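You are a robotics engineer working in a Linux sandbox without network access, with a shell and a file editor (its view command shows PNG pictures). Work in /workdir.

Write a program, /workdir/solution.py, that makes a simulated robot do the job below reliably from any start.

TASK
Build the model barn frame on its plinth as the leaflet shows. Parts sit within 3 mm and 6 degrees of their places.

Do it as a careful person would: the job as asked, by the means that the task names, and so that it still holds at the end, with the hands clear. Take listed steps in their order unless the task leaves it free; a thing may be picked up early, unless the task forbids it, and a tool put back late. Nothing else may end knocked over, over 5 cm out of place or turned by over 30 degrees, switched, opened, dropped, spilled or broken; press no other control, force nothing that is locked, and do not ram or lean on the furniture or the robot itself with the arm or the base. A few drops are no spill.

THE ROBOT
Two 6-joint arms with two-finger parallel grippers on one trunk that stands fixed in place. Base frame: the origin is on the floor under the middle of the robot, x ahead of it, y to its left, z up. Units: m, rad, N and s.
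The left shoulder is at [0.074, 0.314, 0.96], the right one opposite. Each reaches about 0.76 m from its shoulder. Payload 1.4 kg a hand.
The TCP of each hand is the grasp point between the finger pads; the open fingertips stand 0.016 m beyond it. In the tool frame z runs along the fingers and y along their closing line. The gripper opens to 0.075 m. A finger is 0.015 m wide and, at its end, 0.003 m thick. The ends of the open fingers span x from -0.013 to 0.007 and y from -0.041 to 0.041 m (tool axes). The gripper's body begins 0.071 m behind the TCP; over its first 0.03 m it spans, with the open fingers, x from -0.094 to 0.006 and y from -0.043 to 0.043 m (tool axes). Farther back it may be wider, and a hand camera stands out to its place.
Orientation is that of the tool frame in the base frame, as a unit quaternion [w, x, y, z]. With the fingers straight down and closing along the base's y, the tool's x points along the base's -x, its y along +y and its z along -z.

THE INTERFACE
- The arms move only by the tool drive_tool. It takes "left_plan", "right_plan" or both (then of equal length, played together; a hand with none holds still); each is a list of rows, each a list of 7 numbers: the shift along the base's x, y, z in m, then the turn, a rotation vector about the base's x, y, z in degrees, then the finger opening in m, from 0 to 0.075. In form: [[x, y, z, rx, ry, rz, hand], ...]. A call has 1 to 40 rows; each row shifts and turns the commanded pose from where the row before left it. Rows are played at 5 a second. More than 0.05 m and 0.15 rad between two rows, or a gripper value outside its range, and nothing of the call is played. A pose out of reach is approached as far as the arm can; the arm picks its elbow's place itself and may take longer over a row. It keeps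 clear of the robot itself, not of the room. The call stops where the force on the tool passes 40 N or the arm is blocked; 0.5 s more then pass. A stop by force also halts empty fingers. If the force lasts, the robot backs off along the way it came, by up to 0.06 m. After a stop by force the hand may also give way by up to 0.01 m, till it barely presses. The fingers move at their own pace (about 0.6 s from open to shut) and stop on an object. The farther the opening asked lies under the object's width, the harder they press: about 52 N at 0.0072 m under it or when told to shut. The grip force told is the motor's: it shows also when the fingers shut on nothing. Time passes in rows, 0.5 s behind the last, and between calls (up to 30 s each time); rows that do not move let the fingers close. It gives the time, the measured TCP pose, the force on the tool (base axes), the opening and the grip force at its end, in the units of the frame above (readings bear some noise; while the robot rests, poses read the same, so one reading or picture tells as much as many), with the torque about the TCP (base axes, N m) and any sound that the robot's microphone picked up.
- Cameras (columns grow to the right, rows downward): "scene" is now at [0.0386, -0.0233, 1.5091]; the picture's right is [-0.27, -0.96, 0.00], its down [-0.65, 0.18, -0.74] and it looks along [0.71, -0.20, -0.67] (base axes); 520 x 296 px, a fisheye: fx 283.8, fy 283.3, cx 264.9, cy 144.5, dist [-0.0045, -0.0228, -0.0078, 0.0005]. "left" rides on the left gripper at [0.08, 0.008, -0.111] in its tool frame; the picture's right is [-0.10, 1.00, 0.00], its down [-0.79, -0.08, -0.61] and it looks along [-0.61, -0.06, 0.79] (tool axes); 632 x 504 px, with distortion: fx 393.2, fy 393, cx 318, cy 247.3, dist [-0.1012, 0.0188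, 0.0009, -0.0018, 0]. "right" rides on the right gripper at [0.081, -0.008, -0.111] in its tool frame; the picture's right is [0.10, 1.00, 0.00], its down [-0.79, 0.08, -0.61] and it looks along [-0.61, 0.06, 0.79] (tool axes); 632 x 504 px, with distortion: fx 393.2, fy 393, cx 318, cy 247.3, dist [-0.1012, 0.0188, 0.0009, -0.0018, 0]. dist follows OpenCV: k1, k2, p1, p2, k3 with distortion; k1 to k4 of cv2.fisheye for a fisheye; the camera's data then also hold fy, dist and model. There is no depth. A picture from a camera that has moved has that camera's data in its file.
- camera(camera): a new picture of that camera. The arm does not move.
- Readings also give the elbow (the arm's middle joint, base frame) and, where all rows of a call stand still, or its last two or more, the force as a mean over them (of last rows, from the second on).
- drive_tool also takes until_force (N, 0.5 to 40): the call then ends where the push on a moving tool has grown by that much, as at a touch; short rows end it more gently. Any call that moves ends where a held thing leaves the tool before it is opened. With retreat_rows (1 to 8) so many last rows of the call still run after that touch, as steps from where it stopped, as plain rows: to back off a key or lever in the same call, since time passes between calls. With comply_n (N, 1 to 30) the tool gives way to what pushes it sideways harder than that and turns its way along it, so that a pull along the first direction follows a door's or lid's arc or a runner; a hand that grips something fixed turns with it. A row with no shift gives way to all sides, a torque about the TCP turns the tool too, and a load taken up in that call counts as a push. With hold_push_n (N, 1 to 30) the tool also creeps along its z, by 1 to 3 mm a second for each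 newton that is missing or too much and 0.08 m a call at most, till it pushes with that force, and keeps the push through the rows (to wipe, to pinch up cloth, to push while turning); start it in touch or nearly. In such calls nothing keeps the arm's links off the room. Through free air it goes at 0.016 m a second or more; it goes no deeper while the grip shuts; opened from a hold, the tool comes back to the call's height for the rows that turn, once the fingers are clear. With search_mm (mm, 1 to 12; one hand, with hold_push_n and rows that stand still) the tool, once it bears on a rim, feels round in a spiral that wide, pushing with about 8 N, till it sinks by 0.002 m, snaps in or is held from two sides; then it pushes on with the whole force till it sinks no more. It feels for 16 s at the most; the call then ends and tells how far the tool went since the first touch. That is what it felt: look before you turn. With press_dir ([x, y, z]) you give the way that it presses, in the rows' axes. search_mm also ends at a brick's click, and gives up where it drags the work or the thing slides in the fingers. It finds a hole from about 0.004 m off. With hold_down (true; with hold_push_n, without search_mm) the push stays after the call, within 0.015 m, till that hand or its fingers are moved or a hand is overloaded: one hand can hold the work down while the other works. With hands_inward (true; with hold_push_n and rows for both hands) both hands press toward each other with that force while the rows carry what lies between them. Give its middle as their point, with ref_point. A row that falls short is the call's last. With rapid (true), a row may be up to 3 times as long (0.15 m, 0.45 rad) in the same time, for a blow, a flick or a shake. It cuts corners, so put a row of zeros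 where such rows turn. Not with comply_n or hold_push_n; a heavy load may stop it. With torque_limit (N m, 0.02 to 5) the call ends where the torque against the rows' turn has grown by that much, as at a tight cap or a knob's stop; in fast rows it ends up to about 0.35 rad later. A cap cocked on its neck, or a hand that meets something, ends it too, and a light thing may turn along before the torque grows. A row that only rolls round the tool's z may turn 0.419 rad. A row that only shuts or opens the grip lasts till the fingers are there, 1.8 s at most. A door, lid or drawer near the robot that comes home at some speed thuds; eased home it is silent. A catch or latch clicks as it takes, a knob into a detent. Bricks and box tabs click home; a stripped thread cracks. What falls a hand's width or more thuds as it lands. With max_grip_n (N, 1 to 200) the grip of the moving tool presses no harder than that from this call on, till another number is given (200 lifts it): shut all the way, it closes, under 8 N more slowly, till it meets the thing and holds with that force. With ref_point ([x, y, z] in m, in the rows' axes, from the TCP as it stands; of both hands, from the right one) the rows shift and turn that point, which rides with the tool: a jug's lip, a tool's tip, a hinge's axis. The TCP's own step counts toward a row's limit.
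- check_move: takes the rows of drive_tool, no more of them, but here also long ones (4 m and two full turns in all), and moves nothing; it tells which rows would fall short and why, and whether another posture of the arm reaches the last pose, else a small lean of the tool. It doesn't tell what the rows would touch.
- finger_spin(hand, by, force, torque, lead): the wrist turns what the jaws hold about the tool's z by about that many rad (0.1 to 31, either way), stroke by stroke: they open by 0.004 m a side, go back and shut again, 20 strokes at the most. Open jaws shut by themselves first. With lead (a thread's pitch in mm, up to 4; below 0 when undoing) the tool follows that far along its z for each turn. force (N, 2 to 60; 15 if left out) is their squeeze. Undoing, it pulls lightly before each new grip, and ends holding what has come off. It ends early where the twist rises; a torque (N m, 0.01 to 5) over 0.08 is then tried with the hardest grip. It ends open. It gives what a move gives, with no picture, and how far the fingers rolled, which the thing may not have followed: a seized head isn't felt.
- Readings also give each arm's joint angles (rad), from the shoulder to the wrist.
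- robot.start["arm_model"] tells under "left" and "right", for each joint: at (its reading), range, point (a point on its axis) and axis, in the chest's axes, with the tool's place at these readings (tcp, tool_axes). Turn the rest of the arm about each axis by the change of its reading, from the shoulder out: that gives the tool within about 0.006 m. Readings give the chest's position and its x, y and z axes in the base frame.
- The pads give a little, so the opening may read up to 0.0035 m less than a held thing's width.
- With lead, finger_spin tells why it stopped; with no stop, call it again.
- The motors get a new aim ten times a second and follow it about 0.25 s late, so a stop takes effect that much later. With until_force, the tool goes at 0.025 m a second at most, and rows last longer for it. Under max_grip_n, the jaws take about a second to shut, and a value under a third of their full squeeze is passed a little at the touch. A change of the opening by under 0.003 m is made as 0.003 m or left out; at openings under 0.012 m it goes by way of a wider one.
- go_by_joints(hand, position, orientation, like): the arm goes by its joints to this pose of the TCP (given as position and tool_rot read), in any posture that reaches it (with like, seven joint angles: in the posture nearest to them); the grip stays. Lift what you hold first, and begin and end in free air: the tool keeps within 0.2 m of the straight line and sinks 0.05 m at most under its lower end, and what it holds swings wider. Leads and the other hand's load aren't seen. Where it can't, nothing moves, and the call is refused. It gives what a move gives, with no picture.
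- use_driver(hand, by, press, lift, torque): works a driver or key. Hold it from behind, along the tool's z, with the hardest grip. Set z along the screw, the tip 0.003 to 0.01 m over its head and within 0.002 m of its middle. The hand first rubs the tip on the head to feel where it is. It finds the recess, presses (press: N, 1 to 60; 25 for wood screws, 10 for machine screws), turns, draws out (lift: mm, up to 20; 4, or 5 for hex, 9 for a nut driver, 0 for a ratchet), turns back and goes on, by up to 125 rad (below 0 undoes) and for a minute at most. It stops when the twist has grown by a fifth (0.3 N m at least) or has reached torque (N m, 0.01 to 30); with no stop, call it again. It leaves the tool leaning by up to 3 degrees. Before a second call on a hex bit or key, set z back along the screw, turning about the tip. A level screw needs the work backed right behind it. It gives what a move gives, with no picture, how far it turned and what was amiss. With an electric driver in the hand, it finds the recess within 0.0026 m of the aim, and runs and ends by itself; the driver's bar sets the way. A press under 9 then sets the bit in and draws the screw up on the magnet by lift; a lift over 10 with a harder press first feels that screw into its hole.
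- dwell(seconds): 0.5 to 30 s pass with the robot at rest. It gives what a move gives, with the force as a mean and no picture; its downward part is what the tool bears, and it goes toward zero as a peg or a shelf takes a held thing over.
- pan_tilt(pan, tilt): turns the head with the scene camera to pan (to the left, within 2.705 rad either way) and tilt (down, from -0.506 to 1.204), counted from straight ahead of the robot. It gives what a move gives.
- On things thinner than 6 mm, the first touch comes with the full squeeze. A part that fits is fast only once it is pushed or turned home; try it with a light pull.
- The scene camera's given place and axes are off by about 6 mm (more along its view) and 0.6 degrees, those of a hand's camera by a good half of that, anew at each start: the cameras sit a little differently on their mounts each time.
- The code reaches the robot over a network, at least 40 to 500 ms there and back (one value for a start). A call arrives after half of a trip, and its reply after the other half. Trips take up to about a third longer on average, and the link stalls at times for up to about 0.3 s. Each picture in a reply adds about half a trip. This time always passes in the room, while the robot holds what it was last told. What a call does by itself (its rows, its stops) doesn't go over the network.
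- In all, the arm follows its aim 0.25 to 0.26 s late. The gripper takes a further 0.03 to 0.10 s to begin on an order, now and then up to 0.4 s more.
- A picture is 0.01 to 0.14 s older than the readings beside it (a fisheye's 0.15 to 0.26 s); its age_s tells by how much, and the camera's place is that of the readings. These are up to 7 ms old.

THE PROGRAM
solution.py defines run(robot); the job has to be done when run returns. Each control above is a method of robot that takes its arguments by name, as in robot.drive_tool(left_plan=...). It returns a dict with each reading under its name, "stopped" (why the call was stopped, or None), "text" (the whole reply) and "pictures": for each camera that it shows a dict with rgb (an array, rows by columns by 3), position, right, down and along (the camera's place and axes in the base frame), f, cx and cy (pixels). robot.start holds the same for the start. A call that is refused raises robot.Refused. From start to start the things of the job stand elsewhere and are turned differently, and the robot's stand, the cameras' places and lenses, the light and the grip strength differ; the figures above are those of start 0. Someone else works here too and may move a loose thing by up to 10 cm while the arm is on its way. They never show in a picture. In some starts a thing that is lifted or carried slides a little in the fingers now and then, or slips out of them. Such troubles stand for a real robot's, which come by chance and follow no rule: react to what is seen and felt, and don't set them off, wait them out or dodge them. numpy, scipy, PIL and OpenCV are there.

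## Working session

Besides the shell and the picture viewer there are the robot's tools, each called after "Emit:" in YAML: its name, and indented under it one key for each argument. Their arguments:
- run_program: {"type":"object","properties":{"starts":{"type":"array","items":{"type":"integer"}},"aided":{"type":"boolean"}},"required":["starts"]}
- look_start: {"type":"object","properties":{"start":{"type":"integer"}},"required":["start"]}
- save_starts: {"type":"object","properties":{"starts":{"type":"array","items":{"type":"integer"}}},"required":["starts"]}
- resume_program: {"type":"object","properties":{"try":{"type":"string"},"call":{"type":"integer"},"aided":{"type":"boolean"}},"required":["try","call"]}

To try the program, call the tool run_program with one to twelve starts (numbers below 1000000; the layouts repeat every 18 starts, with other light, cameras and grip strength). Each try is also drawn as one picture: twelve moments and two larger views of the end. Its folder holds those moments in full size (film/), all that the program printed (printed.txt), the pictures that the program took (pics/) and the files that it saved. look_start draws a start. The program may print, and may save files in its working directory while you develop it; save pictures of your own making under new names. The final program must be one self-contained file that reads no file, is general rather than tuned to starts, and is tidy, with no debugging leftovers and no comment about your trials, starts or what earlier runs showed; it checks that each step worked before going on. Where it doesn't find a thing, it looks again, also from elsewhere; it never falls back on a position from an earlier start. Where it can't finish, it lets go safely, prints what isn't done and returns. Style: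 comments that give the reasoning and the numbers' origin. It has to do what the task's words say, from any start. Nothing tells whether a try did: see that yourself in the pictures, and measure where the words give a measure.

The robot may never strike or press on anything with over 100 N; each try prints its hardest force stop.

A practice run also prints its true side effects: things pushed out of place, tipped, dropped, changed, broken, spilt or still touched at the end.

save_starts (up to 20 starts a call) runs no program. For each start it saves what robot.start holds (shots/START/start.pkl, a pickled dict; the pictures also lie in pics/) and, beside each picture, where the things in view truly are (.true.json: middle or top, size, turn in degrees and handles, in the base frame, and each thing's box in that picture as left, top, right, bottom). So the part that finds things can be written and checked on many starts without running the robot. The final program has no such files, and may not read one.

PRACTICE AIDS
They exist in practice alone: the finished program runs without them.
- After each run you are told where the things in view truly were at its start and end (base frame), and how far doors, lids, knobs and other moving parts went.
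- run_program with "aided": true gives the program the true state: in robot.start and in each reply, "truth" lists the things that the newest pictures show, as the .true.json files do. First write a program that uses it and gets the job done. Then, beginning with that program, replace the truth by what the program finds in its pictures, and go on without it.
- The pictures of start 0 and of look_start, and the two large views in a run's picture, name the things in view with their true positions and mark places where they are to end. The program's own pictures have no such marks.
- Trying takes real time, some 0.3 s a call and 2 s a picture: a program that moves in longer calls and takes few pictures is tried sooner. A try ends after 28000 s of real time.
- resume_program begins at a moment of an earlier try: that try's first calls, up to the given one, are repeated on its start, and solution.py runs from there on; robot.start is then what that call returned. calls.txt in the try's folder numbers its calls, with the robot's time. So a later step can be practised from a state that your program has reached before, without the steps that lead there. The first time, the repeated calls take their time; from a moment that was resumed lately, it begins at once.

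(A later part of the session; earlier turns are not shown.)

View /workdir/tmp/a.png

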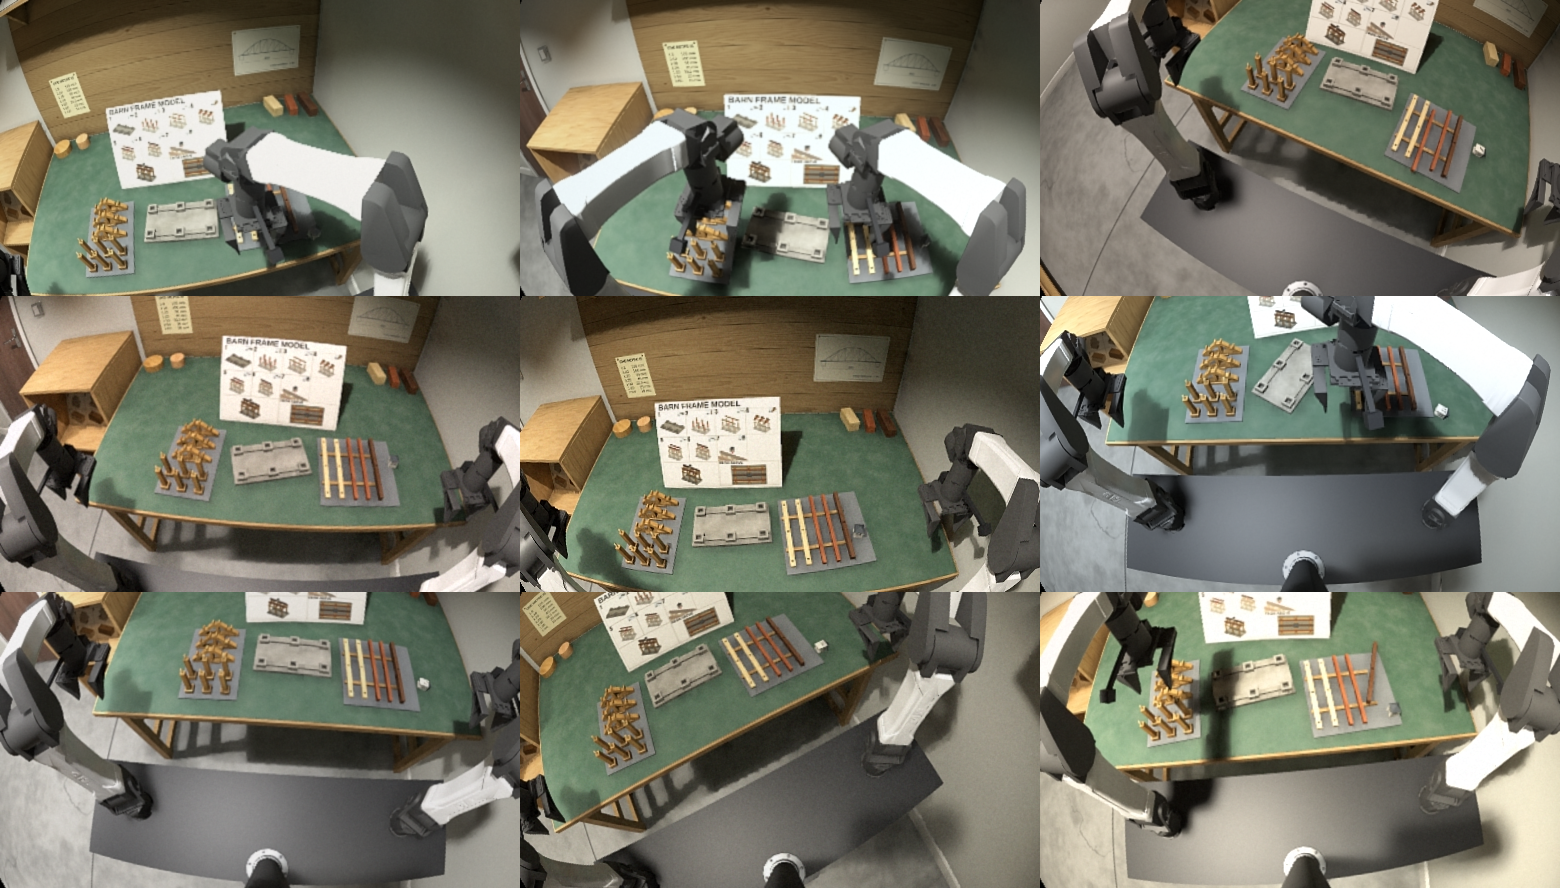

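View /workdir/tmp/b.png

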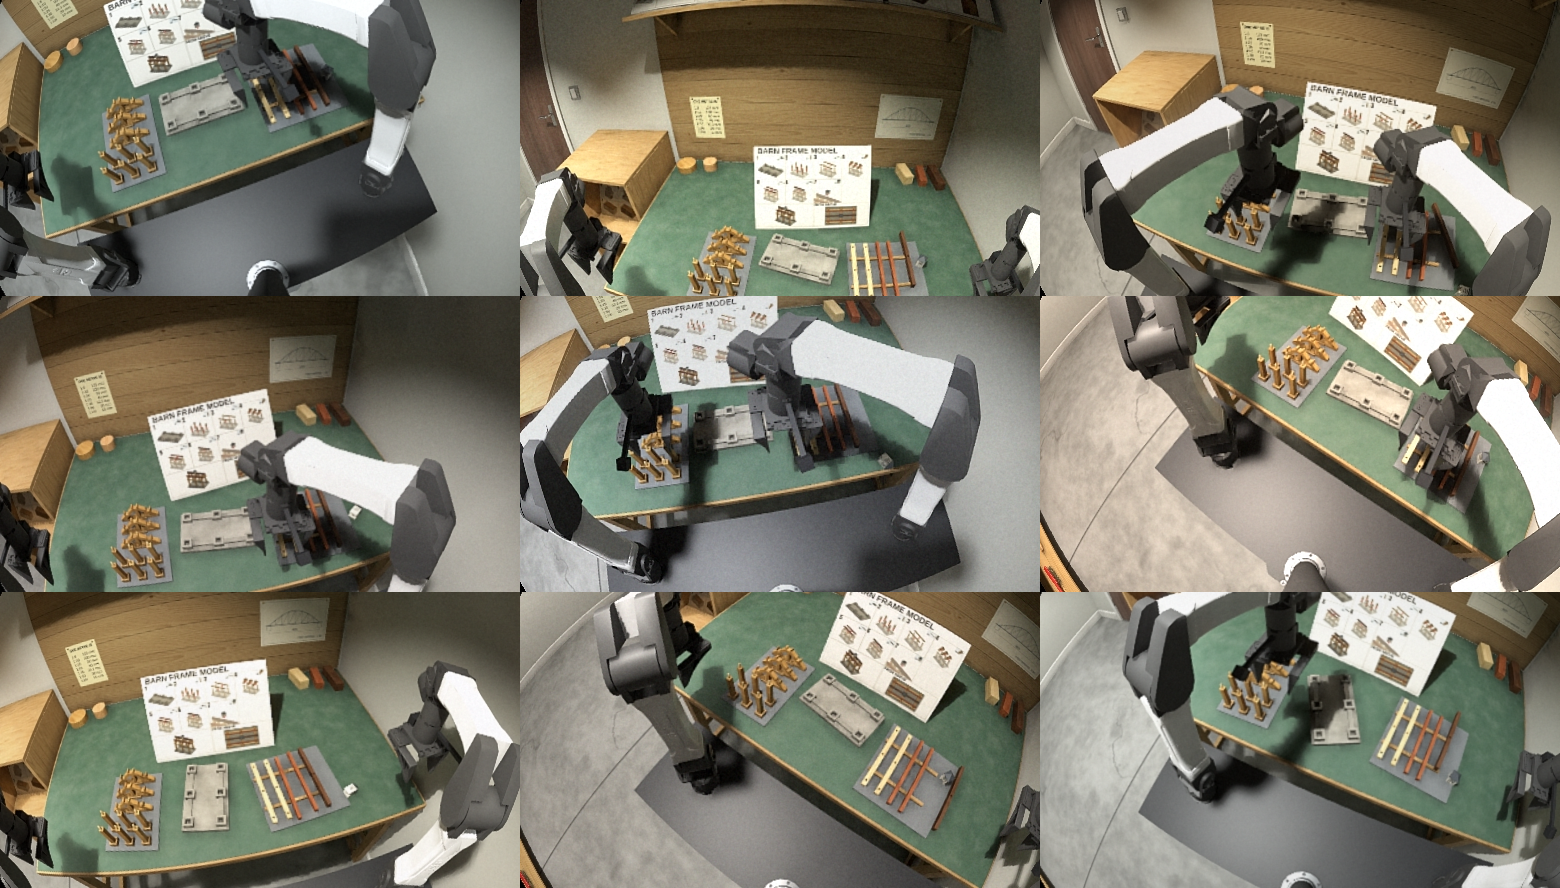

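```bash
cd /workdir; python3 -c "
import json
for s in range(18):
    print('---',s)
    d=json.load(open(f'shots/{s}/pics/000_scene.true.json'))
    for i,t in enumerate(d['things']):
        if t['name']=='barn post' and i not in (1,6): continue
        print('  ',t['name'],t['centre'],t['size'],t['yaw'],t['tilt'],t['foot_top_z'], {k:v for k,v in t.items() if k not in ('name','centre','size','yaw','tilt','foot_top_z','box')} or '')
"
```

```text
--- 0
   barn plinth [0.561, 0.108, 0.755] [0.24, 0.14, 0.03] -97.0 0 [0.74, 0.77] 
   barn post [0.433, 0.42, 0.805] [0.014, 0.014, 0.115] -90.0 0 [0.748, 0.863] 
   barn post [0.48, 0.309, 0.805] [0.014, 0.014, 0.115] -90.0 0 [0.748, 0.863] 
   wall plate [0.547, -0.069, 0.762] [0.224, 0.014, 0.01] -4.0 0 [0.757, 0.767] 
   wall plate [0.544, -0.113, 0.762] [0.224, 0.014, 0.01] -4.0 0 [0.757, 0.767] 
   roof truss [0.545, 0.364, 0.782] [0.136, 0.014, 0.069] -90.0 0 [0.748, 0.817] 
   roof truss [0.6, 0.364, 0.782] [0.136, 0.014, 0.069] -90.0 0 [0.748, 0.817] 
   roof truss [0.655, 0.364, 0.782] [0.136, 0.014, 0.069] -90.0 0 [0.748, 0.817] 
   roof purlin [0.542, -0.155, 0.765] [0.232, 0.01, 0.016] -4.0 0 [0.757, 0.773] 
   roof purlin [0.539, -0.195, 0.765] [0.232, 0.01, 0.016] -4.0 0 [0.757, 0.773] 
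   ridge beam [0.536, -0.235, 0.768] [0.232, 0.012, 0.022] -4.0 0 [0.757, 0.779] 
   roof lantern [0.404, -0.279, 0.772] [0.03, 0.03, 0.049] 14.0 0 [0.748, 0.797] 
--- 1
   barn plinth [0.419, 0.022, 0.755] [0.24, 0.14, 0.03] -99.0 0 [0.74, 0.77] 
   barn post [0.278, 0.315, 0.805] [0.014, 0.014, 0.115] -90.0 0 [0.748, 0.863] 
   barn post [0.326, 0.205, 0.805] [0.014, 0.014, 0.115] -90.0 0 [0.748, 0.863] 
   wall plate [0.402, -0.168, 0.762] [0.224, 0.014, 0.01] 3.0 0 [0.757, 0.767] 
   wall plate [0.404, -0.212, 0.762] [0.224, 0.014, 0.01] 3.0 0 [0.757, 0.767] 
   roof truss [0.39, 0.26, 0.782] [0.136, 0.014, 0.069] -90.0 0 [0.748, 0.817] 
   roof truss [0.445, 0.26, 0.782] [0.136, 0.014, 0.069] -90.0 0 [0.748, 0.817] 
   roof truss [0.5, 0.26, 0.782] [0.136, 0.014, 0.069] -90.0 0 [0.748, 0.817] 
   roof purlin [0.406, -0.254, 0.765] [0.232, 0.01, 0.016] 3.0 0 [0.757, 0.773] 
   roof purlin [0.408, -0.294, 0.765] [0.232, 0.01, 0.016] 3.0 0 [0.757, 0.773] 
   ridge beam [0.41, -0.335, 0.768] [0.232, 0.012, 0.022] 3.0 0 [0.757, 0.779] 
   roof lantern [0.383, -0.393, 0.772] [0.03, 0.03, 0.049] -163.0 0 [0.748, 0.797] 
--- 2
   barn plinth [0.612, 0.113, 0.755] [0.24, 0.14, 0.03] -84.0 0 [0.74, 0.77] 
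   barn post [0.445, 0.422, 0.805] [0.014, 0.014, 0.115] -91.0 0 [0.748, 0.863] 
   barn post [0.491, 0.311, 0.805] [0.014, 0.014, 0.115] -91.0 0 [0.748, 0.863] 
   wall plate [0.53, -0.066, 0.762] [0.224, 0.014, 0.01] -3.0 0 [0.757, 0.767] 
   wall plate [0.527, -0.11, 0.762] [0.224, 0.014, 0.01] -3.0 0 [0.757, 0.767] 
   roof truss [0.556, 0.365, 0.782] [0.136, 0.014, 0.069] -91.0 0 [0.748, 0.817] 
   roof truss [0.611, 0.363, 0.782] [0.136, 0.014, 0.069] -91.0 0 [0.748, 0.817] 
   roof truss [0.666, 0.362, 0.782] [0.136, 0.014, 0.069] -91.0 0 [0.748, 0.817] 
   roof purlin [0.496, -0.137, 0.765] [0.232, 0.01, 0.016] -3.0 0 [0.757, 0.773] 
   roof purlin [0.522, -0.191, 0.765] [0.232, 0.01, 0.016] -3.0 0 [0.757, 0.773] 
   ridge beam [0.52, -0.232, 0.768] [0.232, 0.012, 0.022] -3.0 0 [0.757, 0.779] 
   roof lantern [0.552, -0.341, 0.754] [0.03, 0.03, 0.049] -5.0 87 [0.738, 0.771] 
--- 3
   barn plinth [0.559, 0.012, 0.755] [0.24, 0.14, 0.03] -76.0 0 [0.74, 0.77] 
   barn post [0.437, 0.327, 0.805] [0.014, 0.014, 0.115] -93.0 0 [0.748, 0.863] 
   barn post [0.479, 0.215, 0.805] [0.014, 0.014, 0.115] -93.0 0 [0.748, 0.863] 
   wall plate [0.54, -0.164, 0.762] [0.224, 0.014, 0.01] 0.0 0 [0.757, 0.767] 
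   wall plate [0.54, -0.208, 0.762] [0.224, 0.014, 0.01] 0.0 0 [0.757, 0.767] 
   roof truss [0.546, 0.266, 0.782] [0.136, 0.014, 0.069] -93.0 0 [0.748, 0.817] 
   roof truss [0.601, 0.263, 0.782] [0.136, 0.014, 0.069] -93.0 0 [0.748, 0.817] 
   roof truss [0.656, 0.26, 0.782] [0.136, 0.014, 0.069] -93.0 0 [0.748, 0.817] 
   roof purlin [0.54, -0.25, 0.765] [0.232, 0.01, 0.016] 0.0 0 [0.757, 0.773] 
   roof purlin [0.54, -0.29, 0.765] [0.232, 0.01, 0.016] 0.0 0 [0.757, 0.773] 
   ridge beam [0.54, -0.331, 0.768] [0.232, 0.012, 0.022] 0.0 0 [0.757, 0.779] 
   roof lantern [0.569, -0.403, 0.772] [0.03, 0.03, 0.049] -96.0 0 [0.748, 0.797] 
--- 4
   barn plinth [0.481, 0.158, 0.755] [0.24, 0.14, 0.03] -86.0 0 [0.74, 0.77] 
   barn post [0.335, 0.469, 0.805] [0.014, 0.014, 0.115] -90.0 0 [0.748, 0.863] 
   barn post [0.383, 0.359, 0.805] [0.014, 0.014, 0.115] -90.0 0 [0.748, 0.863] 
   wall plate [0.446, -0.015, 0.762] [0.224, 0.014, 0.01] 5.0 0 [0.757, 0.767] 
   wall plate [0.45, -0.059, 0.762] [0.224, 0.014, 0.01] 5.0 0 [0.757, 0.767] 
   roof truss [0.447, 0.414, 0.782] [0.136, 0.014, 0.069] -90.0 0 [0.748, 0.817] 
   roof truss [0.502, 0.414, 0.782] [0.136, 0.014, 0.069] -90.0 0 [0.748, 0.817] 
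   roof truss [0.557, 0.414, 0.782] [0.136, 0.014, 0.069] -90.0 0 [0.748, 0.817] 
   roof purlin [0.454, -0.101, 0.765] [0.232, 0.01, 0.016] 5.0 0 [0.757, 0.773] 
   roof purlin [0.457, -0.14, 0.765] [0.232, 0.01, 0.016] 5.0 0 [0.757, 0.773] 
   ridge beam [0.461, -0.181, 0.768] [0.232, 0.012, 0.022] 5.0 0 [0.757, 0.779] 
   roof lantern [0.432, -0.223, 0.772] [0.03, 0.03, 0.049] -100.0 0 [0.748, 0.797] 
--- 5
   barn plinth [0.508, 0.025, 0.755] [0.24, 0.14, 0.03] 147.0 0 [0.74, 0.77] 
   barn post [0.378, 0.315, 0.805] [0.014, 0.014, 0.115] -90.0 0 [0.748, 0.863] 
   barn post [0.426, 0.205, 0.805] [0.014, 0.014, 0.115] -90.0 0 [0.748, 0.863] 
   wall plate [0.49, -0.164, 0.762] [0.224, 0.014, 0.01] 0.0 0 [0.757, 0.767] 
   wall plate [0.49, -0.208, 0.762] [0.224, 0.014, 0.01] 0.0 0 [0.757, 0.767] 
   roof truss [0.49, 0.26, 0.782] [0.136, 0.014, 0.069] -90.0 0 [0.748, 0.817] 
   roof truss [0.545, 0.26, 0.782] [0.136, 0.014, 0.069] -90.0 0 [0.748, 0.817] 
   roof truss [0.6, 0.26, 0.782] [0.136, 0.014, 0.069] -90.0 0 [0.748, 0.817] 
   roof purlin [0.49, -0.25, 0.765] [0.232, 0.01, 0.016] 0.0 0 [0.757, 0.773] 
   roof purlin [0.49, -0.29, 0.765] [0.232, 0.01, 0.016] 0.0 0 [0.757, 0.773] 
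   ridge beam [0.49, -0.331, 0.768] [0.232, 0.012, 0.022] 0.0 0 [0.757, 0.779] 
   roof lantern [0.372, -0.436, 0.754] [0.03, 0.03, 0.049] 149.0 87 [0.738, 0.771] 
--- 6
   barn plinth [0.573, -0.042, 0.755] [0.24, 0.14, 0.03] -92.0 0 [0.74, 0.77] 
   barn post [0.428, 0.265, 0.805] [0.014, 0.014, 0.115] -90.0 0 [0.748, 0.863] 
   barn post [0.476, 0.155, 0.805] [0.014, 0.014, 0.115] -90.0 0 [0.748, 0.863] 
   wall plate [0.54, -0.214, 0.762] [0.224, 0.014, 0.01] 0.0 0 [0.757, 0.767] 
   wall plate [0.54, -0.258, 0.762] [0.224, 0.014, 0.01] 0.0 0 [0.757, 0.767] 
   roof truss [0.54, 0.21, 0.782] [0.136, 0.014, 0.069] -90.0 0 [0.748, 0.817] 
   roof truss [0.595, 0.21, 0.782] [0.136, 0.014, 0.069] -90.0 0 [0.748, 0.817] 
   roof truss [0.65, 0.21, 0.782] [0.136, 0.014, 0.069] -90.0 0 [0.748, 0.817] 
   roof purlin [0.54, -0.3, 0.765] [0.232, 0.01, 0.016] 0.0 0 [0.757, 0.773] 
   roof purlin [0.54, -0.34, 0.765] [0.232, 0.01, 0.016] 0.0 0 [0.757, 0.773] 
   ridge beam [0.54, -0.381, 0.768] [0.232, 0.012, 0.022] 0.0 0 [0.757, 0.779] 
   roof lantern [0.509, -0.49, 0.754] [0.03, 0.03, 0.049] 163.0 87 [0.738, 0.771] 
--- 7
   barn plinth [0.61, 0.012, 0.755] [0.24, 0.14, 0.03] -89.0 0 [0.74, 0.77] 
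   barn post [0.437, 0.32, 0.805] [0.014, 0.014, 0.115] -94.0 0 [0.748, 0.863] 
   barn post [0.476, 0.207, 0.805] [0.014, 0.014, 0.115] -94.0 0 [0.748, 0.863] 
   wall plate [0.547, -0.167, 0.762] [0.224, 0.014, 0.01] 1.0 0 [0.757, 0.767] 
   wall plate [0.548, -0.211, 0.762] [0.224, 0.014, 0.01] 1.0 0 [0.757, 0.767] 
   roof truss [0.544, 0.257, 0.782] [0.136, 0.014, 0.069] -94.0 0 [0.748, 0.817] 
   roof truss [0.599, 0.252, 0.782] [0.136, 0.014, 0.069] -94.0 0 [0.748, 0.817] 
   roof truss [0.654, 0.248, 0.782] [0.136, 0.014, 0.069] -94.0 0 [0.748, 0.817] 
   roof purlin [0.548, -0.253, 0.765] [0.232, 0.01, 0.016] 1.0 0 [0.757, 0.773] 
   roof purlin [0.549, -0.293, 0.765] [0.232, 0.01, 0.016] 1.0 0 [0.757, 0.773] 
   ridge beam [0.549, -0.334, 0.768] [0.232, 0.012, 0.022] 1.0 0 [0.757, 0.779] 
   roof lantern [0.475, -0.438, 0.754] [0.03, 0.03, 0.049] 1.0 87 [0.738, 0.771] 
--- 8
   barn plinth [0.474, 0.108, 0.755] [0.24, 0.14, 0.03] -81.0 0 [0.74, 0.77] 
   barn post [0.328, 0.407, 0.805] [0.014, 0.014, 0.115] -85.0 0 [0.748, 0.863] 
   barn post [0.385, 0.302, 0.805] [0.014, 0.014, 0.115] -85.0 0 [0.748, 0.863] 
   wall plate [0.41, -0.068, 0.762] [0.224, 0.014, 0.01] 4.0 0 [0.757, 0.767] 
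   wall plate [0.412, -0.112, 0.762] [0.224, 0.014, 0.01] 4.0 0 [0.757, 0.767] 
   roof truss [0.444, 0.362, 0.782] [0.136, 0.014, 0.069] -85.0 0 [0.748, 0.817] 
   roof truss [0.499, 0.367, 0.782] [0.136, 0.014, 0.069] -85.0 0 [0.748, 0.817] 
   roof truss [0.554, 0.372, 0.782] [0.136, 0.014, 0.069] -85.0 0 [0.748, 0.817] 
   roof purlin [0.415, -0.154, 0.765] [0.232, 0.01, 0.016] 4.0 0 [0.757, 0.773] 
   roof purlin [0.417, -0.194, 0.765] [0.232, 0.01, 0.016] 4.0 0 [0.757, 0.773] 
   ridge beam [0.472, -0.258, 0.763] [0.232, 0.012, 0.022] -18.0 3 [0.746, 0.779] 
   roof lantern [0.333, -0.292, 0.772] [0.03, 0.03, 0.049] -86.0 0 [0.748, 0.797] 
--- 9
   barn plinth [0.477, 0.015, 0.755] [0.24, 0.14, 0.03] -91.0 0 [0.74, 0.77] 
   barn post [0.331, 0.309, 0.805] [0.014, 0.014, 0.115] -90.0 0 [0.748, 0.863] 
   barn post [0.379, 0.199, 0.805] [0.014, 0.014, 0.115] -90.0 0 [0.748, 0.863] 
   wall plate [0.44, -0.164, 0.762] [0.224, 0.014, 0.01] 0.0 0 [0.757, 0.767] 
   wall plate [0.44, -0.208, 0.762] [0.224, 0.014, 0.01] 0.0 0 [0.757, 0.767] 
   roof truss [0.443, 0.254, 0.782] [0.136, 0.014, 0.069] -90.0 0 [0.748, 0.817] 
   roof truss [0.498, 0.254, 0.782] [0.136, 0.014, 0.069] -90.0 0 [0.748, 0.817] 
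   roof truss [0.553, 0.254, 0.782] [0.136, 0.014, 0.069] -90.0 0 [0.748, 0.817] 
   roof purlin [0.44, -0.25, 0.765] [0.232, 0.01, 0.016] 0.0 0 [0.757, 0.773] 
   roof purlin [0.44, -0.29, 0.765] [0.232, 0.01, 0.016] 0.0 0 [0.757, 0.773] 
   ridge beam [0.44, -0.331, 0.768] [0.232, 0.012, 0.022] 0.0 0 [0.757, 0.779] 
   roof lantern [0.431, -0.382, 0.772] [0.03, 0.03, 0.049] 124.0 0 [0.748, 0.797] 
--- 10
   barn plinth [0.592, 0.012, 0.755] [0.24, 0.14, 0.03] -105.0 0 [0.74, 0.77] 
   barn post [0.428, 0.315, 0.805] [0.014, 0.014, 0.115] -90.0 0 [0.748, 0.863] 
   barn post [0.476, 0.205, 0.805] [0.014, 0.014, 0.115] -90.0 0 [0.748, 0.863] 
   wall plate [0.54, -0.164, 0.762] [0.224, 0.014, 0.01] 0.0 0 [0.757, 0.767] 
   wall plate [0.54, -0.208, 0.762] [0.224, 0.014, 0.01] 0.0 0 [0.757, 0.767] 
   roof truss [0.54, 0.26, 0.782] [0.136, 0.014, 0.069] -90.0 0 [0.748, 0.817] 
   roof truss [0.595, 0.26, 0.782] [0.136, 0.014, 0.069] -90.0 0 [0.748, 0.817] 
   roof truss [0.65, 0.26, 0.782] [0.136, 0.014, 0.069] -90.0 0 [0.748, 0.817] 
   roof purlin [0.54, -0.25, 0.765] [0.232, 0.01, 0.016] 0.0 0 [0.757, 0.773] 
   roof purlin [0.54, -0.29, 0.765] [0.232, 0.01, 0.016] 0.0 0 [0.757, 0.773] 
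   ridge beam [0.589, -0.352, 0.759] [0.232, 0.012, 0.022] 180.0 0 [0.748, 0.77] 
   roof lantern [0.565, -0.398, 0.772] [0.03, 0.03, 0.049] -127.0 0 [0.748, 0.797] 
--- 11
   barn plinth [0.487, 0.061, 0.755] [0.24, 0.14, 0.03] -83.0 0 [0.74, 0.77] 
   barn post [0.328, 0.365, 0.805] [0.014, 0.014, 0.115] -90.0 0 [0.748, 0.863] 
   barn post [0.376, 0.255, 0.805] [0.014, 0.014, 0.115] -90.0 0 [0.748, 0.863] 
   wall plate [0.44, -0.114, 0.762] [0.224, 0.014, 0.01] 0.0 0 [0.757, 0.767] 
   wall plate [0.44, -0.158, 0.762] [0.224, 0.014, 0.01] 0.0 0 [0.757, 0.767] 
   roof truss [0.44, 0.31, 0.782] [0.136, 0.014, 0.069] -90.0 0 [0.748, 0.817] 
   roof truss [0.495, 0.31, 0.782] [0.136, 0.014, 0.069] -90.0 0 [0.748, 0.817] 
   roof truss [0.55, 0.31, 0.782] [0.136, 0.014, 0.069] -90.0 0 [0.748, 0.817] 
   roof purlin [0.44, -0.2, 0.765] [0.232, 0.01, 0.016] 0.0 0 [0.757, 0.773] 
   roof purlin [0.44, -0.24, 0.765] [0.232, 0.01, 0.016] 0.0 0 [0.757, 0.773] 
   ridge beam [0.489, -0.312, 0.759] [0.232, 0.012, 0.022] 22.0 0 [0.748, 0.77] 
   roof lantern [0.306, -0.389, 0.754] [0.03, 0.03, 0.049] 76.0 87 [0.738, 0.771] 
--- 12
   barn plinth [0.515, 0.014, 0.755] [0.24, 0.14, 0.03] -94.0 0 [0.74, 0.77] 
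   barn post [0.385, 0.317, 0.805] [0.014, 0.014, 0.115] -87.0 0 [0.748, 0.863] 
   barn post [0.438, 0.21, 0.805] [0.014, 0.014, 0.115] -87.0 0 [0.748, 0.863] 
   wall plate [0.484, -0.166, 0.762] [0.224, 0.014, 0.01] -3.0 0 [0.757, 0.767] 
   wall plate [0.481, -0.21, 0.762] [0.224, 0.014, 0.01] -3.0 0 [0.757, 0.767] 
   roof truss [0.499, 0.268, 0.782] [0.136, 0.014, 0.069] -87.0 0 [0.748, 0.817] 
   roof truss [0.554, 0.271, 0.782] [0.136, 0.014, 0.069] -87.0 0 [0.748, 0.817] 
   roof truss [0.609, 0.274, 0.782] [0.136, 0.014, 0.069] -87.0 0 [0.748, 0.817] 
   roof purlin [0.478, -0.252, 0.765] [0.232, 0.01, 0.016] -3.0 0 [0.757, 0.773] 
   roof purlin [0.476, -0.292, 0.765] [0.232, 0.01, 0.016] -3.0 0 [0.757, 0.773] 
   ridge beam [0.474, -0.333, 0.768] [0.232, 0.012, 0.022] -3.0 0 [0.757, 0.779] 
   roof lantern [0.471, -0.437, 0.754] [0.03, 0.03, 0.049] 32.0 87 [0.738, 0.771] 
--- 13
   barn plinth [0.471, 0.072, 0.755] [0.24, 0.14, 0.03] -91.0 0 [0.74, 0.77] 
   barn post [0.343, 0.36, 0.805] [0.014, 0.014, 0.115] -91.0 0 [0.748, 0.863] 
   barn post [0.389, 0.249, 0.805] [0.014, 0.014, 0.115] -91.0 0 [0.748, 0.863] 
   wall plate [0.44, -0.114, 0.762] [0.224, 0.014, 0.01] 0.0 0 [0.757, 0.767] 
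   wall plate [0.44, -0.158, 0.762] [0.224, 0.014, 0.01] 0.0 0 [0.757, 0.767] 
   roof truss [0.454, 0.303, 0.782] [0.136, 0.014, 0.069] -91.0 0 [0.748, 0.817] 
   roof truss [0.509, 0.302, 0.782] [0.136, 0.014, 0.069] -91.0 0 [0.748, 0.817] 
   roof truss [0.564, 0.301, 0.782] [0.136, 0.014, 0.069] -91.0 0 [0.748, 0.817] 
   roof purlin [0.44, -0.2, 0.765] [0.232, 0.01, 0.016] 0.0 0 [0.757, 0.773] 
   roof purlin [0.44, -0.24, 0.765] [0.232, 0.01, 0.016] 0.0 0 [0.757, 0.773] 
   ridge beam [0.44, -0.281, 0.768] [0.232, 0.012, 0.022] 0.0 0 [0.757, 0.779] 
   roof lantern [0.262, -0.359, 0.754] [0.03, 0.03, 0.049] 113.0 87 [0.738, 0.771] 
--- 14
   barn plinth [0.471, 0.12, 0.755] [0.24, 0.14, 0.03] -84.0 0 [0.74, 0.77] 
   barn post [0.328, 0.415, 0.805] [0.014, 0.014, 0.115] -90.0 0 [0.748, 0.863] 
   barn post [0.376, 0.305, 0.805] [0.014, 0.014, 0.115] -90.0 0 [0.748, 0.863] 
   wall plate [0.44, -0.064, 0.762] [0.224, 0.014, 0.01] 0.0 0 [0.757, 0.767] 
   wall plate [0.44, -0.108, 0.762] [0.224, 0.014, 0.01] 0.0 0 [0.757, 0.767] 
   roof truss [0.44, 0.36, 0.782] [0.136, 0.014, 0.069] -90.0 0 [0.748, 0.817] 
   roof truss [0.495, 0.36, 0.782] [0.136, 0.014, 0.069] -90.0 0 [0.748, 0.817] 
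   roof truss [0.55, 0.36, 0.782] [0.136, 0.014, 0.069] -90.0 0 [0.748, 0.817] 
   roof purlin [0.44, -0.15, 0.765] [0.232, 0.01, 0.016] 0.0 0 [0.757, 0.773] 
   roof purlin [0.44, -0.19, 0.765] [0.232, 0.01, 0.016] 0.0 0 [0.757, 0.773] 
   ridge beam [0.44, -0.231, 0.768] [0.232, 0.012, 0.022] 0.0 0 [0.757, 0.779] 
   roof lantern [0.491, -0.283, 0.772] [0.03, 0.03, 0.049] -153.0 0 [0.748, 0.797] 
--- 15
   barn plinth [0.508, 0.06, 0.755] [0.24, 0.14, 0.03] 172.0 0 [0.74, 0.77] 
   barn post [0.39, 0.365, 0.805] [0.014, 0.014, 0.115] -94.0 0 [0.748, 0.863] 
   barn post [0.429, 0.252, 0.805] [0.014, 0.014, 0.115] -94.0 0 [0.748, 0.863] 
   wall plate [0.478, -0.115, 0.762] [0.224, 0.014, 0.01] 5.0 0 [0.757, 0.767] 
   wall plate [0.482, -0.158, 0.762] [0.224, 0.014, 0.01] 5.0 0 [0.757, 0.767] 
   roof truss [0.497, 0.302, 0.782] [0.136, 0.014, 0.069] -94.0 0 [0.748, 0.817] 
   roof truss [0.552, 0.298, 0.782] [0.136, 0.014, 0.069] -94.0 0 [0.748, 0.817] 
   roof truss [0.607, 0.294, 0.782] [0.136, 0.014, 0.069] -94.0 0 [0.748, 0.817] 
   roof purlin [0.477, -0.19, 0.765] [0.232, 0.01, 0.016] -177.0 0 [0.757, 0.773] 
   roof purlin [0.49, -0.24, 0.765] [0.232, 0.01, 0.016] 5.0 0 [0.757, 0.773] 
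   ridge beam [0.494, -0.281, 0.768] [0.232, 0.012, 0.022] 5.0 0 [0.757, 0.779] 
   roof lantern [0.419, -0.388, 0.754] [0.03, 0.03, 0.049] 14.0 87 [0.738, 0.771] 
--- 16
   barn plinth [0.494, 0.166, 0.755] [0.24, 0.14, 0.03] -98.0 0 [0.74, 0.77] 
   barn post [0.328, 0.465, 0.805] [0.014, 0.014, 0.115] -90.0 0 [0.748, 0.863] 
   barn post [0.376, 0.355, 0.805] [0.014, 0.014, 0.115] -90.0 0 [0.748, 0.863] 
   wall plate [0.422, -0.011, 0.762] [0.224, 0.014, 0.01] -2.0 0 [0.757, 0.767] 
   wall plate [0.421, -0.055, 0.762] [0.224, 0.014, 0.01] -2.0 0 [0.757, 0.767] 
   roof truss [0.44, 0.41, 0.782] [0.136, 0.014, 0.069] -90.0 0 [0.748, 0.817] 
   roof truss [0.495, 0.41, 0.782] [0.136, 0.014, 0.069] -90.0 0 [0.748, 0.817] 
   roof truss [0.55, 0.41, 0.782] [0.136, 0.014, 0.069] -90.0 0 [0.748, 0.817] 
   roof purlin [0.419, -0.097, 0.765] [0.232, 0.01, 0.016] -2.0 0 [0.757, 0.773] 
   roof purlin [0.418, -0.137, 0.765] [0.232, 0.01, 0.016] -2.0 0 [0.757, 0.773] 
   ridge beam [0.436, -0.262, 0.751] [0.232, 0.012, 0.022] 178.0 0 [0.74, 0.762] 
   roof lantern [0.477, -0.223, 0.772] [0.03, 0.03, 0.049] 144.0 0 [0.748, 0.797] 
--- 17
   barn plinth [0.453, 0.13, 0.755] [0.24, 0.14, 0.03] 27.0 0 [0.74, 0.77] 
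   barn post [0.33, 0.421, 0.805] [0.014, 0.014, 0.115] -88.0 0 [0.748, 0.863] 
   barn post [0.382, 0.313, 0.805] [0.014, 0.014, 0.115] -88.0 0 [0.748, 0.863] 
   wall plate [0.464, -0.062, 0.762] [0.224, 0.014, 0.01] -6.0 0 [0.757, 0.767] 
   wall plate [0.459, -0.106, 0.762] [0.224, 0.014, 0.01] -6.0 0 [0.757, 0.767] 
   roof truss [0.444, 0.37, 0.782] [0.136, 0.014, 0.069] -88.0 0 [0.748, 0.817] 
   roof truss [0.499, 0.373, 0.782] [0.136, 0.014, 0.069] -88.0 0 [0.748, 0.817] 
   roof truss [0.554, 0.375, 0.782] [0.136, 0.014, 0.069] -88.0 0 [0.748, 0.817] 
   roof purlin [0.454, -0.148, 0.765] [0.232, 0.01, 0.016] -6.0 0 [0.757, 0.773] 
   roof purlin [0.45, -0.188, 0.765] [0.232, 0.01, 0.016] -6.0 0 [0.757, 0.773] 
   ridge beam [0.502, -0.24, 0.764] [0.232, 0.012, 0.022] 170.0 2 [0.749, 0.779] 
   roof lantern [0.383, -0.283, 0.772] [0.03, 0.03, 0.049] -101.0 0 [0.748, 0.797] 
```

View /workdir/runs/002_start1/pics/000_scene.png

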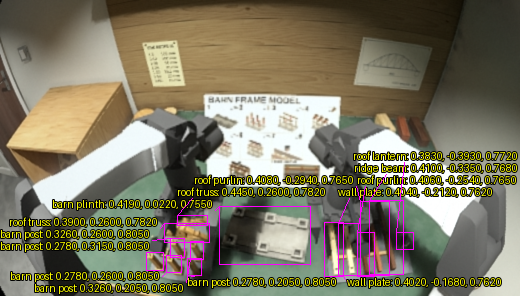

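```bash
cd /workdir
cat > solution.py <<'E'
import numpy as np, pickle
from scipy.spatial.transform import Rotation as Rot
DOWN=np.diag([-1.,1,-1])
def q2R(q): return Rot.from_quat([q[1],q[2],q[3],q[0]]).as_matrix()
def rot(ax,deg): return Rot.from_euler(ax,deg,degrees=True).as_matrix()
def run(robot):
    st={'r':robot.start}
    log=[]
    def go(h,p,R,g=0.075):
        r=st['r']; p0=np.array(r[h+'_position']); R0=q2R(r[h+'_tool_rot'])
        d=np.array(p)-p0; w=Rot.from_matrix(R@R0.T).as_rotvec()
        n=int(max(np.linalg.norm(d)/0.03,np.linalg.norm(w)/0.1))+1
        rows=[list(d/n)+list(np.degrees(w)/n)+[g]]*n
        r=robot.drive_tool(**{h+'_plan':rows}); st['r']=r
        print(h,np.round(p,3),r['stopped'],r[h+'_position'],list(r.get('pictures',{})))
        return r
    def pic(h):
        r=robot.camera(camera=h); log.append(r); print(r['text'][:300]); return r
    r=go('right',[0.33,-0.3,1.05],DOWN)
    print(r['text']); print(r.keys())
    go('left',[0.33,0.3,1.05],DOWN)
    robot.pan_tilt(pan=0,tilt=0.75); pic('scene')
    for y in (-0.06,0.04,0.14):
        for z in (0.93,1.0):
            go('right',[0.52,y,z+0.0],rot('y',-40)@DOWN); pic('right')
    go('right',[0.35,-0.3,1.05],DOWN)
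    pickle.dump(log,open('log.pkl','wb'))
E
```

```text
(no output)
```

Emit:
run_program:
  starts: [1]
  aided: true

```text
start 1: the program ran to its end; ended at 17 s after 17 calls; force stops 0; side effects: none; picture: runs/003_start1/film.png
truly, at the start (base frame, m): barn plinth middle [0.419, 0.022, 0.755], turned -99.0 degrees; barn post middle [0.278, 0.315, 0.805], turned -90.0 degrees; barn post middle [0.278, 0.26, 0.805], turned -90.0 degrees; barn post middle [0.278, 0.205, 0.805], turned -90.0 degrees; barn post middle [0.326, 0.315, 0.805], turned -90.0 degrees; barn post middle [0.326, 0.26, 0.805], turned -90.0 degrees; barn post middle [0.326, 0.205, 0.805], turned -90.0 degrees; wall plate middle [0.402, -0.168, 0.762], turned 3.0 degrees; wall plate middle [0.404, -0.212, 0.762], turned 3.0 degrees; roof truss middle [0.39, 0.26, 0.782], turned -90.0 degrees; roof truss middle [0.445, 0.26, 0.782], turned -90.0 degrees; roof truss middle [0.5, 0.26, 0.782], turned -90.0 degrees; roof purlin middle [0.406, -0.254, 0.765], turned 3.0 degrees; roof purlin middle [0.408, -0.294, 0.765], turned 3.0 degrees; ridge beam middle [0.41, -0.335, 0.768], turned 3.0 degrees; roof lantern middle [0.383, -0.393, 0.772], turned -163.0 degrees
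truly, at the end (base frame, m): barn plinth middle [0.419, 0.022, 0.755], turned -99.0 degrees; barn post middle [0.278, 0.315, 0.805], turned -90.0 degrees; barn post middle [0.278, 0.26, 0.805], turned -90.0 degrees; barn post middle [0.278, 0.205, 0.805], turned -90.0 degrees; barn post middle [0.326, 0.315, 0.805], turned -90.0 degrees; barn post middle [0.326, 0.26, 0.805], turned -90.0 degrees; barn post middle [0.326, 0.205, 0.805], turned -90.0 degrees; wall plate middle [0.402, -0.168, 0.762], turned 3.0 degrees; wall plate middle [0.404, -0.212, 0.762], turned 3.0 degrees; roof truss middle [0.39, 0.26, 0.782], turned -90.0 degrees; roof truss middle [0.445, 0.26, 0.782], turned -90.0 degrees; roof truss middle [0.5, 0.26, 0.782], turned -90.0 degrees; roof purlin middle [0.406, -0.254, 0.765], turned 3.0 degrees; roof purlin middle [0.408, -0.294, 0.765], turned 3.0 degrees; ridge beam middle [0.41, -0.335, 0.768], turned 3.0 degrees; roof lantern middle [0.383, -0.393, 0.772], turned -163.0 degrees
right [ 0.33 -0.3   1.05] None [0.3276, -0.2659, 1.0247] []
time_s: 1.8
left_position: [0.2884, 0.1685, 0.9903]
left_tool_rot: [0.001, 0.004, 1.0, 0.003]
left_force: [0.7, -0.6, -0.3]
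left_torque: [0.01, 0.01, 0.02]
left_grip_width: 0.0751
left_gripper_force: 0.0
left_joint angles: [0.454, 0.115, 0.0, 1.662, 1.365, 1.576, 0.445]
left_elbow: [0.1049, 0.2777, 1.2222]
right_position: [0.3276, -0.2659, 1.0247]
right_tool_rot: [-0.003, 0.007, 1.0, -0.007]
right_force: [-0.1, 0.2, -2.5]
right_torque: [-0.03, -0.08, -0.05]
right_grip_width: 0.0751
right_gripper_force: 0.1
right_joint angles: [0.113, 0.18, 0.0, 1.45, 1.52, 1.585, 0.127]
right_elbow: [0.127, -0.2921, 1.2201]
right hand out of reach, approached as far as the arm can: row 6 (row 6: joint 4 at its end (1 is at the shoulder); short by 0.011 m and 0.0 rad)
right joints allow a turn about the tool's z of: [1.92, -2.269]
chest position: [-0.0001, 0.0002, 0.9599]
chest axes: [[1.0, 0.0, 0.0], [0.0, 1.0, 0.0], [0.0, 0.0, 1.0]]
head pan, tilt: [0.052, 0.792]
dict_keys(['stopped', 'text', 'time_s', 'left_position', 'left_tool_rot', 'left_force', 'left_torque', 'left_grip_width', 'left_gripper_force', 'left_joint angles', 'left_elbow', 'right_position', 'right_tool_rot', 'right_force', 'right_torque', 'right_grip_width', 'right_gripper_force', 'right_joint angles', 'right_elbow', 'right hand out of reach, approached as far as the arm can', "right joints allow a turn about the tool's z of", 'chest position', 'chest axes', 'head pan, tilt', 'truth', 'pictures'])
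left [0.33 0.3  1.05] None [0.3166, 0.2635, 1.0328] []
taken
right [ 0.52 -0.06  0.93] None [0.5084, -0.0648, 0.9332] []
taken
right [ 0.52 -0.06  1.  ] None [0.5362, -0.0539, 1.0157] []
taken
right [0.52 0.04 0.93] None [0.5146, 0.0384, 0.9222] []
taken
right [0.52 0.04 1.  ] None [0.52, 0.04, 0.9898] []
taken
right [0.52 0.14 0.93] None [0.5197, 0.0402, 0.9888] []
taken
right [0.52 0.14 1.  ] None [0.5186, 0.0414, 0.9888] []
taken
right [ 0.35 -0.3   1.05] None [0.3652, -0.2778, 1.0264] []
```

```bash
cd /workdir; ls -R runs/003_start1; cat runs/003_start1/calls.txt | cut -c1-250
```

```text
runs/003_start1:
calls.txt
film
film.png
log.pkl
pics
printed.txt
solution.py

runs/003_start1/film:
00_0s.png
01_0s.png
02_5s.png
03_5s.png
04_5s.png
05_10s.png
06_10s.png
07_17s.png
08_17s.png
09_17s.png
10_17s.png
11_17s.png

runs/003_start1/pics:
000_left.json
000_left.png
000_right.json
000_right.png
000_scene.json
000_scene.png
004_scene.json
004_scene.png
006_right.json
006_right.png
008_right.json
008_right.png
011_right.json
011_right.png
013_right.json
013_right.png
015_right.json
015_right.png
017_right.json
017_right.png
1 1.8 s drive_tool
2 3.4 s drive_tool
3 4.5 s pan_tilt
4 4.6 s camera
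5 7.3 s drive_tool
6 7.4 s camera
7 8.7 s drive_tool
8 8.8 s camera
9 10.4 s drive_tool
10 10.5 s camera
11 12.0 s drive_tool
12 12.1 s camera
13 12.9 s drive_tool
14 13.0 s camera
15 13.9 s drive_tool
16 14.0 s camera
17 17.2 s drive_tool
```

View /workdir/runs/003_start1/film.png

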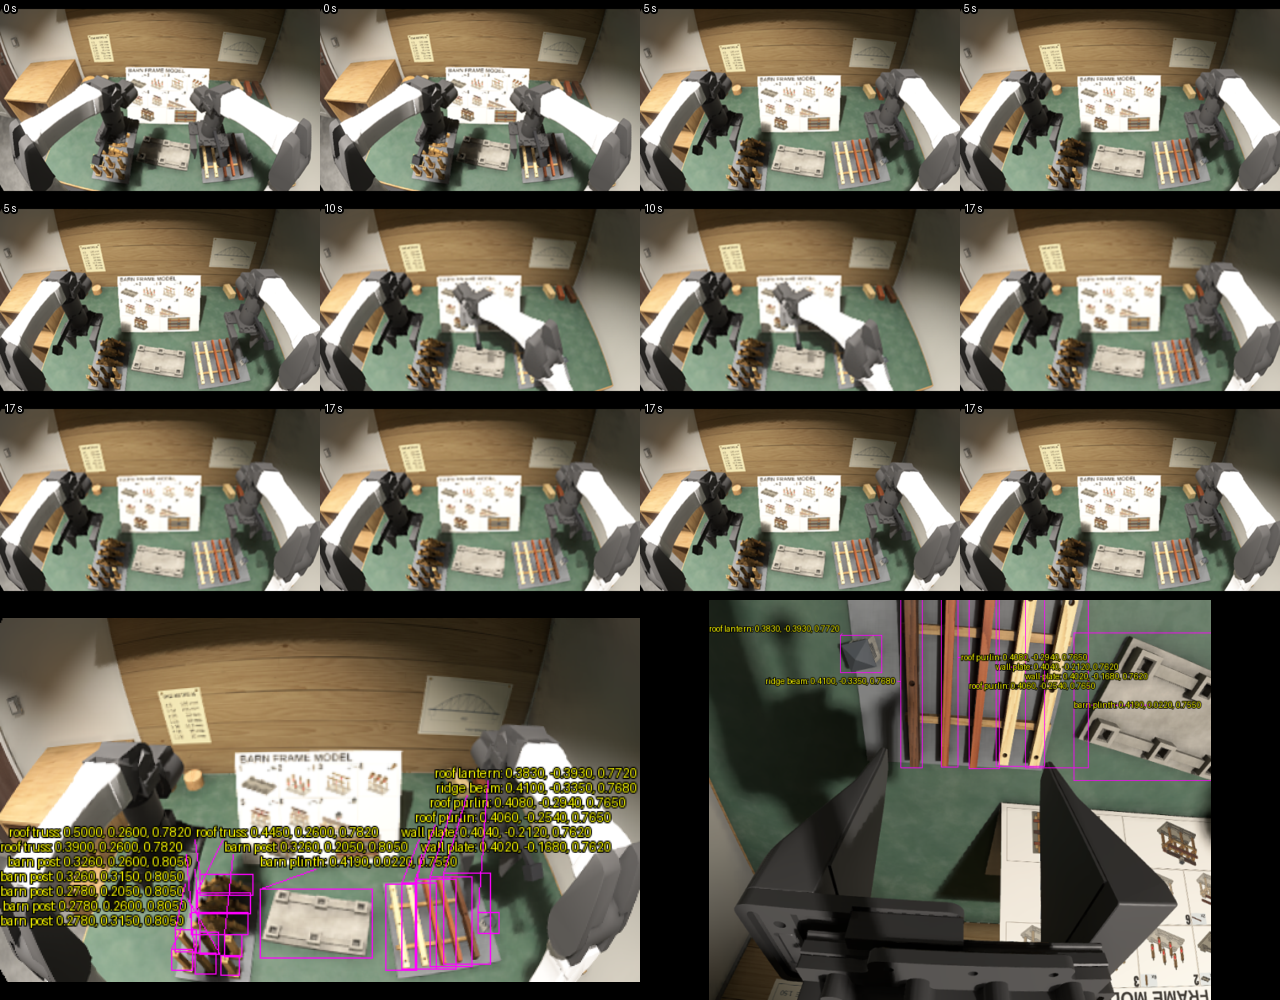

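```bash
cd /workdir; python3 -c "
import cv2, numpy as np
ims=[cv2.imread(f'runs/003_start1/pics/{i:03d}_right.png')[::-1,::-1] for i in (6,8,11,13)]
cv2.imwrite('tmp/a.png',np.vstack([np.hstack(ims[:2]),np.hstack(ims[2:])]))
"
```

```text
(no output)
```

View /workdir/tmp/a.png

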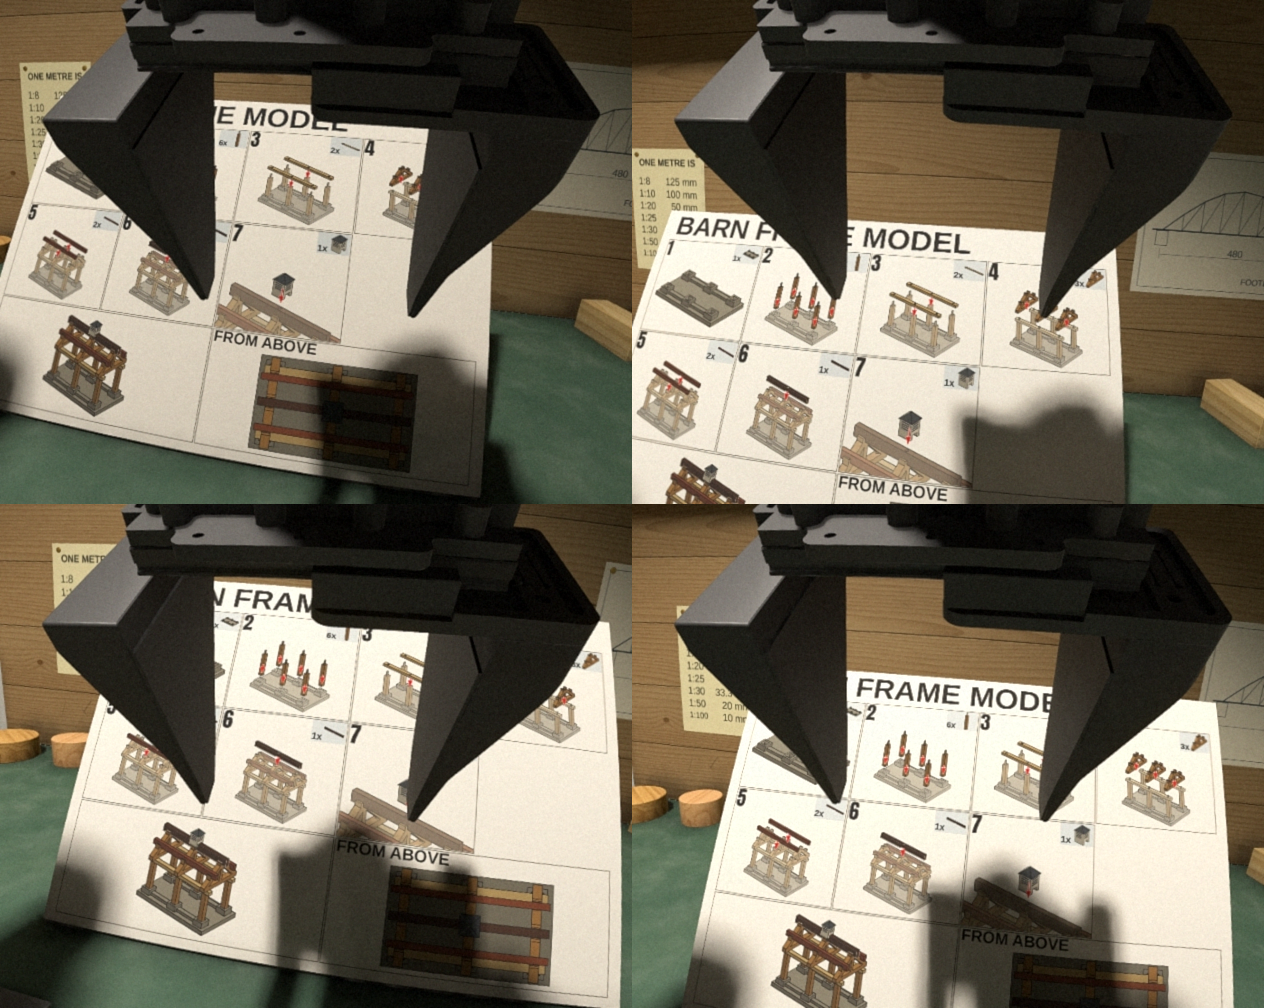

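```bash
cd /workdir; cat > solution.py <<'E'
import numpy as np, pickle
from scipy.spatial.transform import Rotation as Rot
DOWN=np.diag([-1.,1,-1])
def q2R(q): return Rot.from_quat([q[1],q[2],q[3],q[0]]).as_matrix()
def rot(ax,deg): return Rot.from_euler(ax,deg,degrees=True).as_matrix()
def run(robot):
    r=robot.start
    cmd={h:(np.array(r[h+'_position']),q2R(r[h+'_tool_rot'])) for h in ('left','right')}
    log=[]
    def go(h,p,R,g=0.075):
        p0,R0=cmd[h]
        d=np.array(p)-p0; w=Rot.from_matrix(R@R0.T).as_rotvec()
        n=int(max(np.linalg.norm(d)/0.03,np.linalg.norm(w)/0.1))+1
        rows=[list(d/n)+list(np.degrees(w)/n)+[g]]*n+[[0]*6+[g]]*3
        r=robot.drive_tool(**{h+'_plan':rows}); cmd[h]=(np.array(p),R)
        e=np.degrees(Rot.from_matrix(q2R(r[h+'_tool_rot'])@R.T).as_rotvec())
        print(h,np.round(p,3),r['stopped'],np.round(1000*(r[h+'_position']-np.array(p)),1),np.round(e,1),r[h+'_force'],[ (k,v) for k,v in r.items() if 'reach' in k or 'short' in str(v)[:200]])
        return r
    def pic(h):
        r=robot.camera(camera=h); log.append(r); return r
    def look(h,tgt,dist,pitch,yaw=0,row=110):
        # tool pitched forward by pitch; target shown at the given picture row
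        R=rot('z',yaw)@rot('y',-pitch)@DOWN
        al=np.array([-0.61,0,0.79]); dn=np.array([-0.79,0,-0.61])
        v=al+dn*(row-247)/393; v/=np.linalg.norm(v)
        pt=np.array([0.08,0,-0.111])+dist*v
        p=np.array(tgt)-R@pt
        go(h,p,R); pic(h)
    go('right',[0.33,-0.3,1.0],DOWN)
    go('left',[0.33,0.4,1.0],DOWN)
    # start 9: plinth 0.477,0.015
    look('right',[0.477,0.015,0.76],0.30,0,0,150)
    look('right',[0.477,-0.06,0.76],0.2,0,0,110)
    look('right',[0.43,-0.08,0.76],0.17,20,0,200)
    look('right',[0.477,-0.03,0.76],0.24,35,30,150)
    go('right',[0.40,-0.2,0.98],DOWN)
    look('right',[0.44,-0.25,0.76],0.3,0,0,150)
    look('right',[0.35,-0.19,0.76],0.17,0,0,150)
    look('right',[0.35,-0.29,0.76],0.17,0,0,150)
    look('right',[0.44,-0.33,0.76],0.17,0,0,150)
    look('right',[0.34,-0.25,0.76],0.17,25,0,200)
    go('right',[0.40,-0.3,0.95],DOWN)
    look('right',[0.431,-0.382,0.77],0.19,0,0,150)
    look('right',[0.431,-0.382,0.77],0.18,35,0,230)
    go('right',[0.40,-0.3,0.95],DOWN)
    look('right',[0.44,-0.3,0.76],0.25,10,-70,150)
    look('right',[0.44,-0.3,0.76],0.25,10,70,150)
    go('right',[0.33,-0.4,1.0],DOWN)
    look('left',[0.355,0.254,0.86],0.2,0,0,150)
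    look('left',[0.498,0.254,0.80],0.25,0,0,150)
    look('left',[0.553,0.254,0.80],0.19,0,0,150)
    look('left',[0.498,0.254,0.80],0.22,10,-60,150)
    go('left',[0.40,0.3,1.0],DOWN)
    pickle.dump(log,open('log.pkl','wb'))
E
```

```text
(no output)
```

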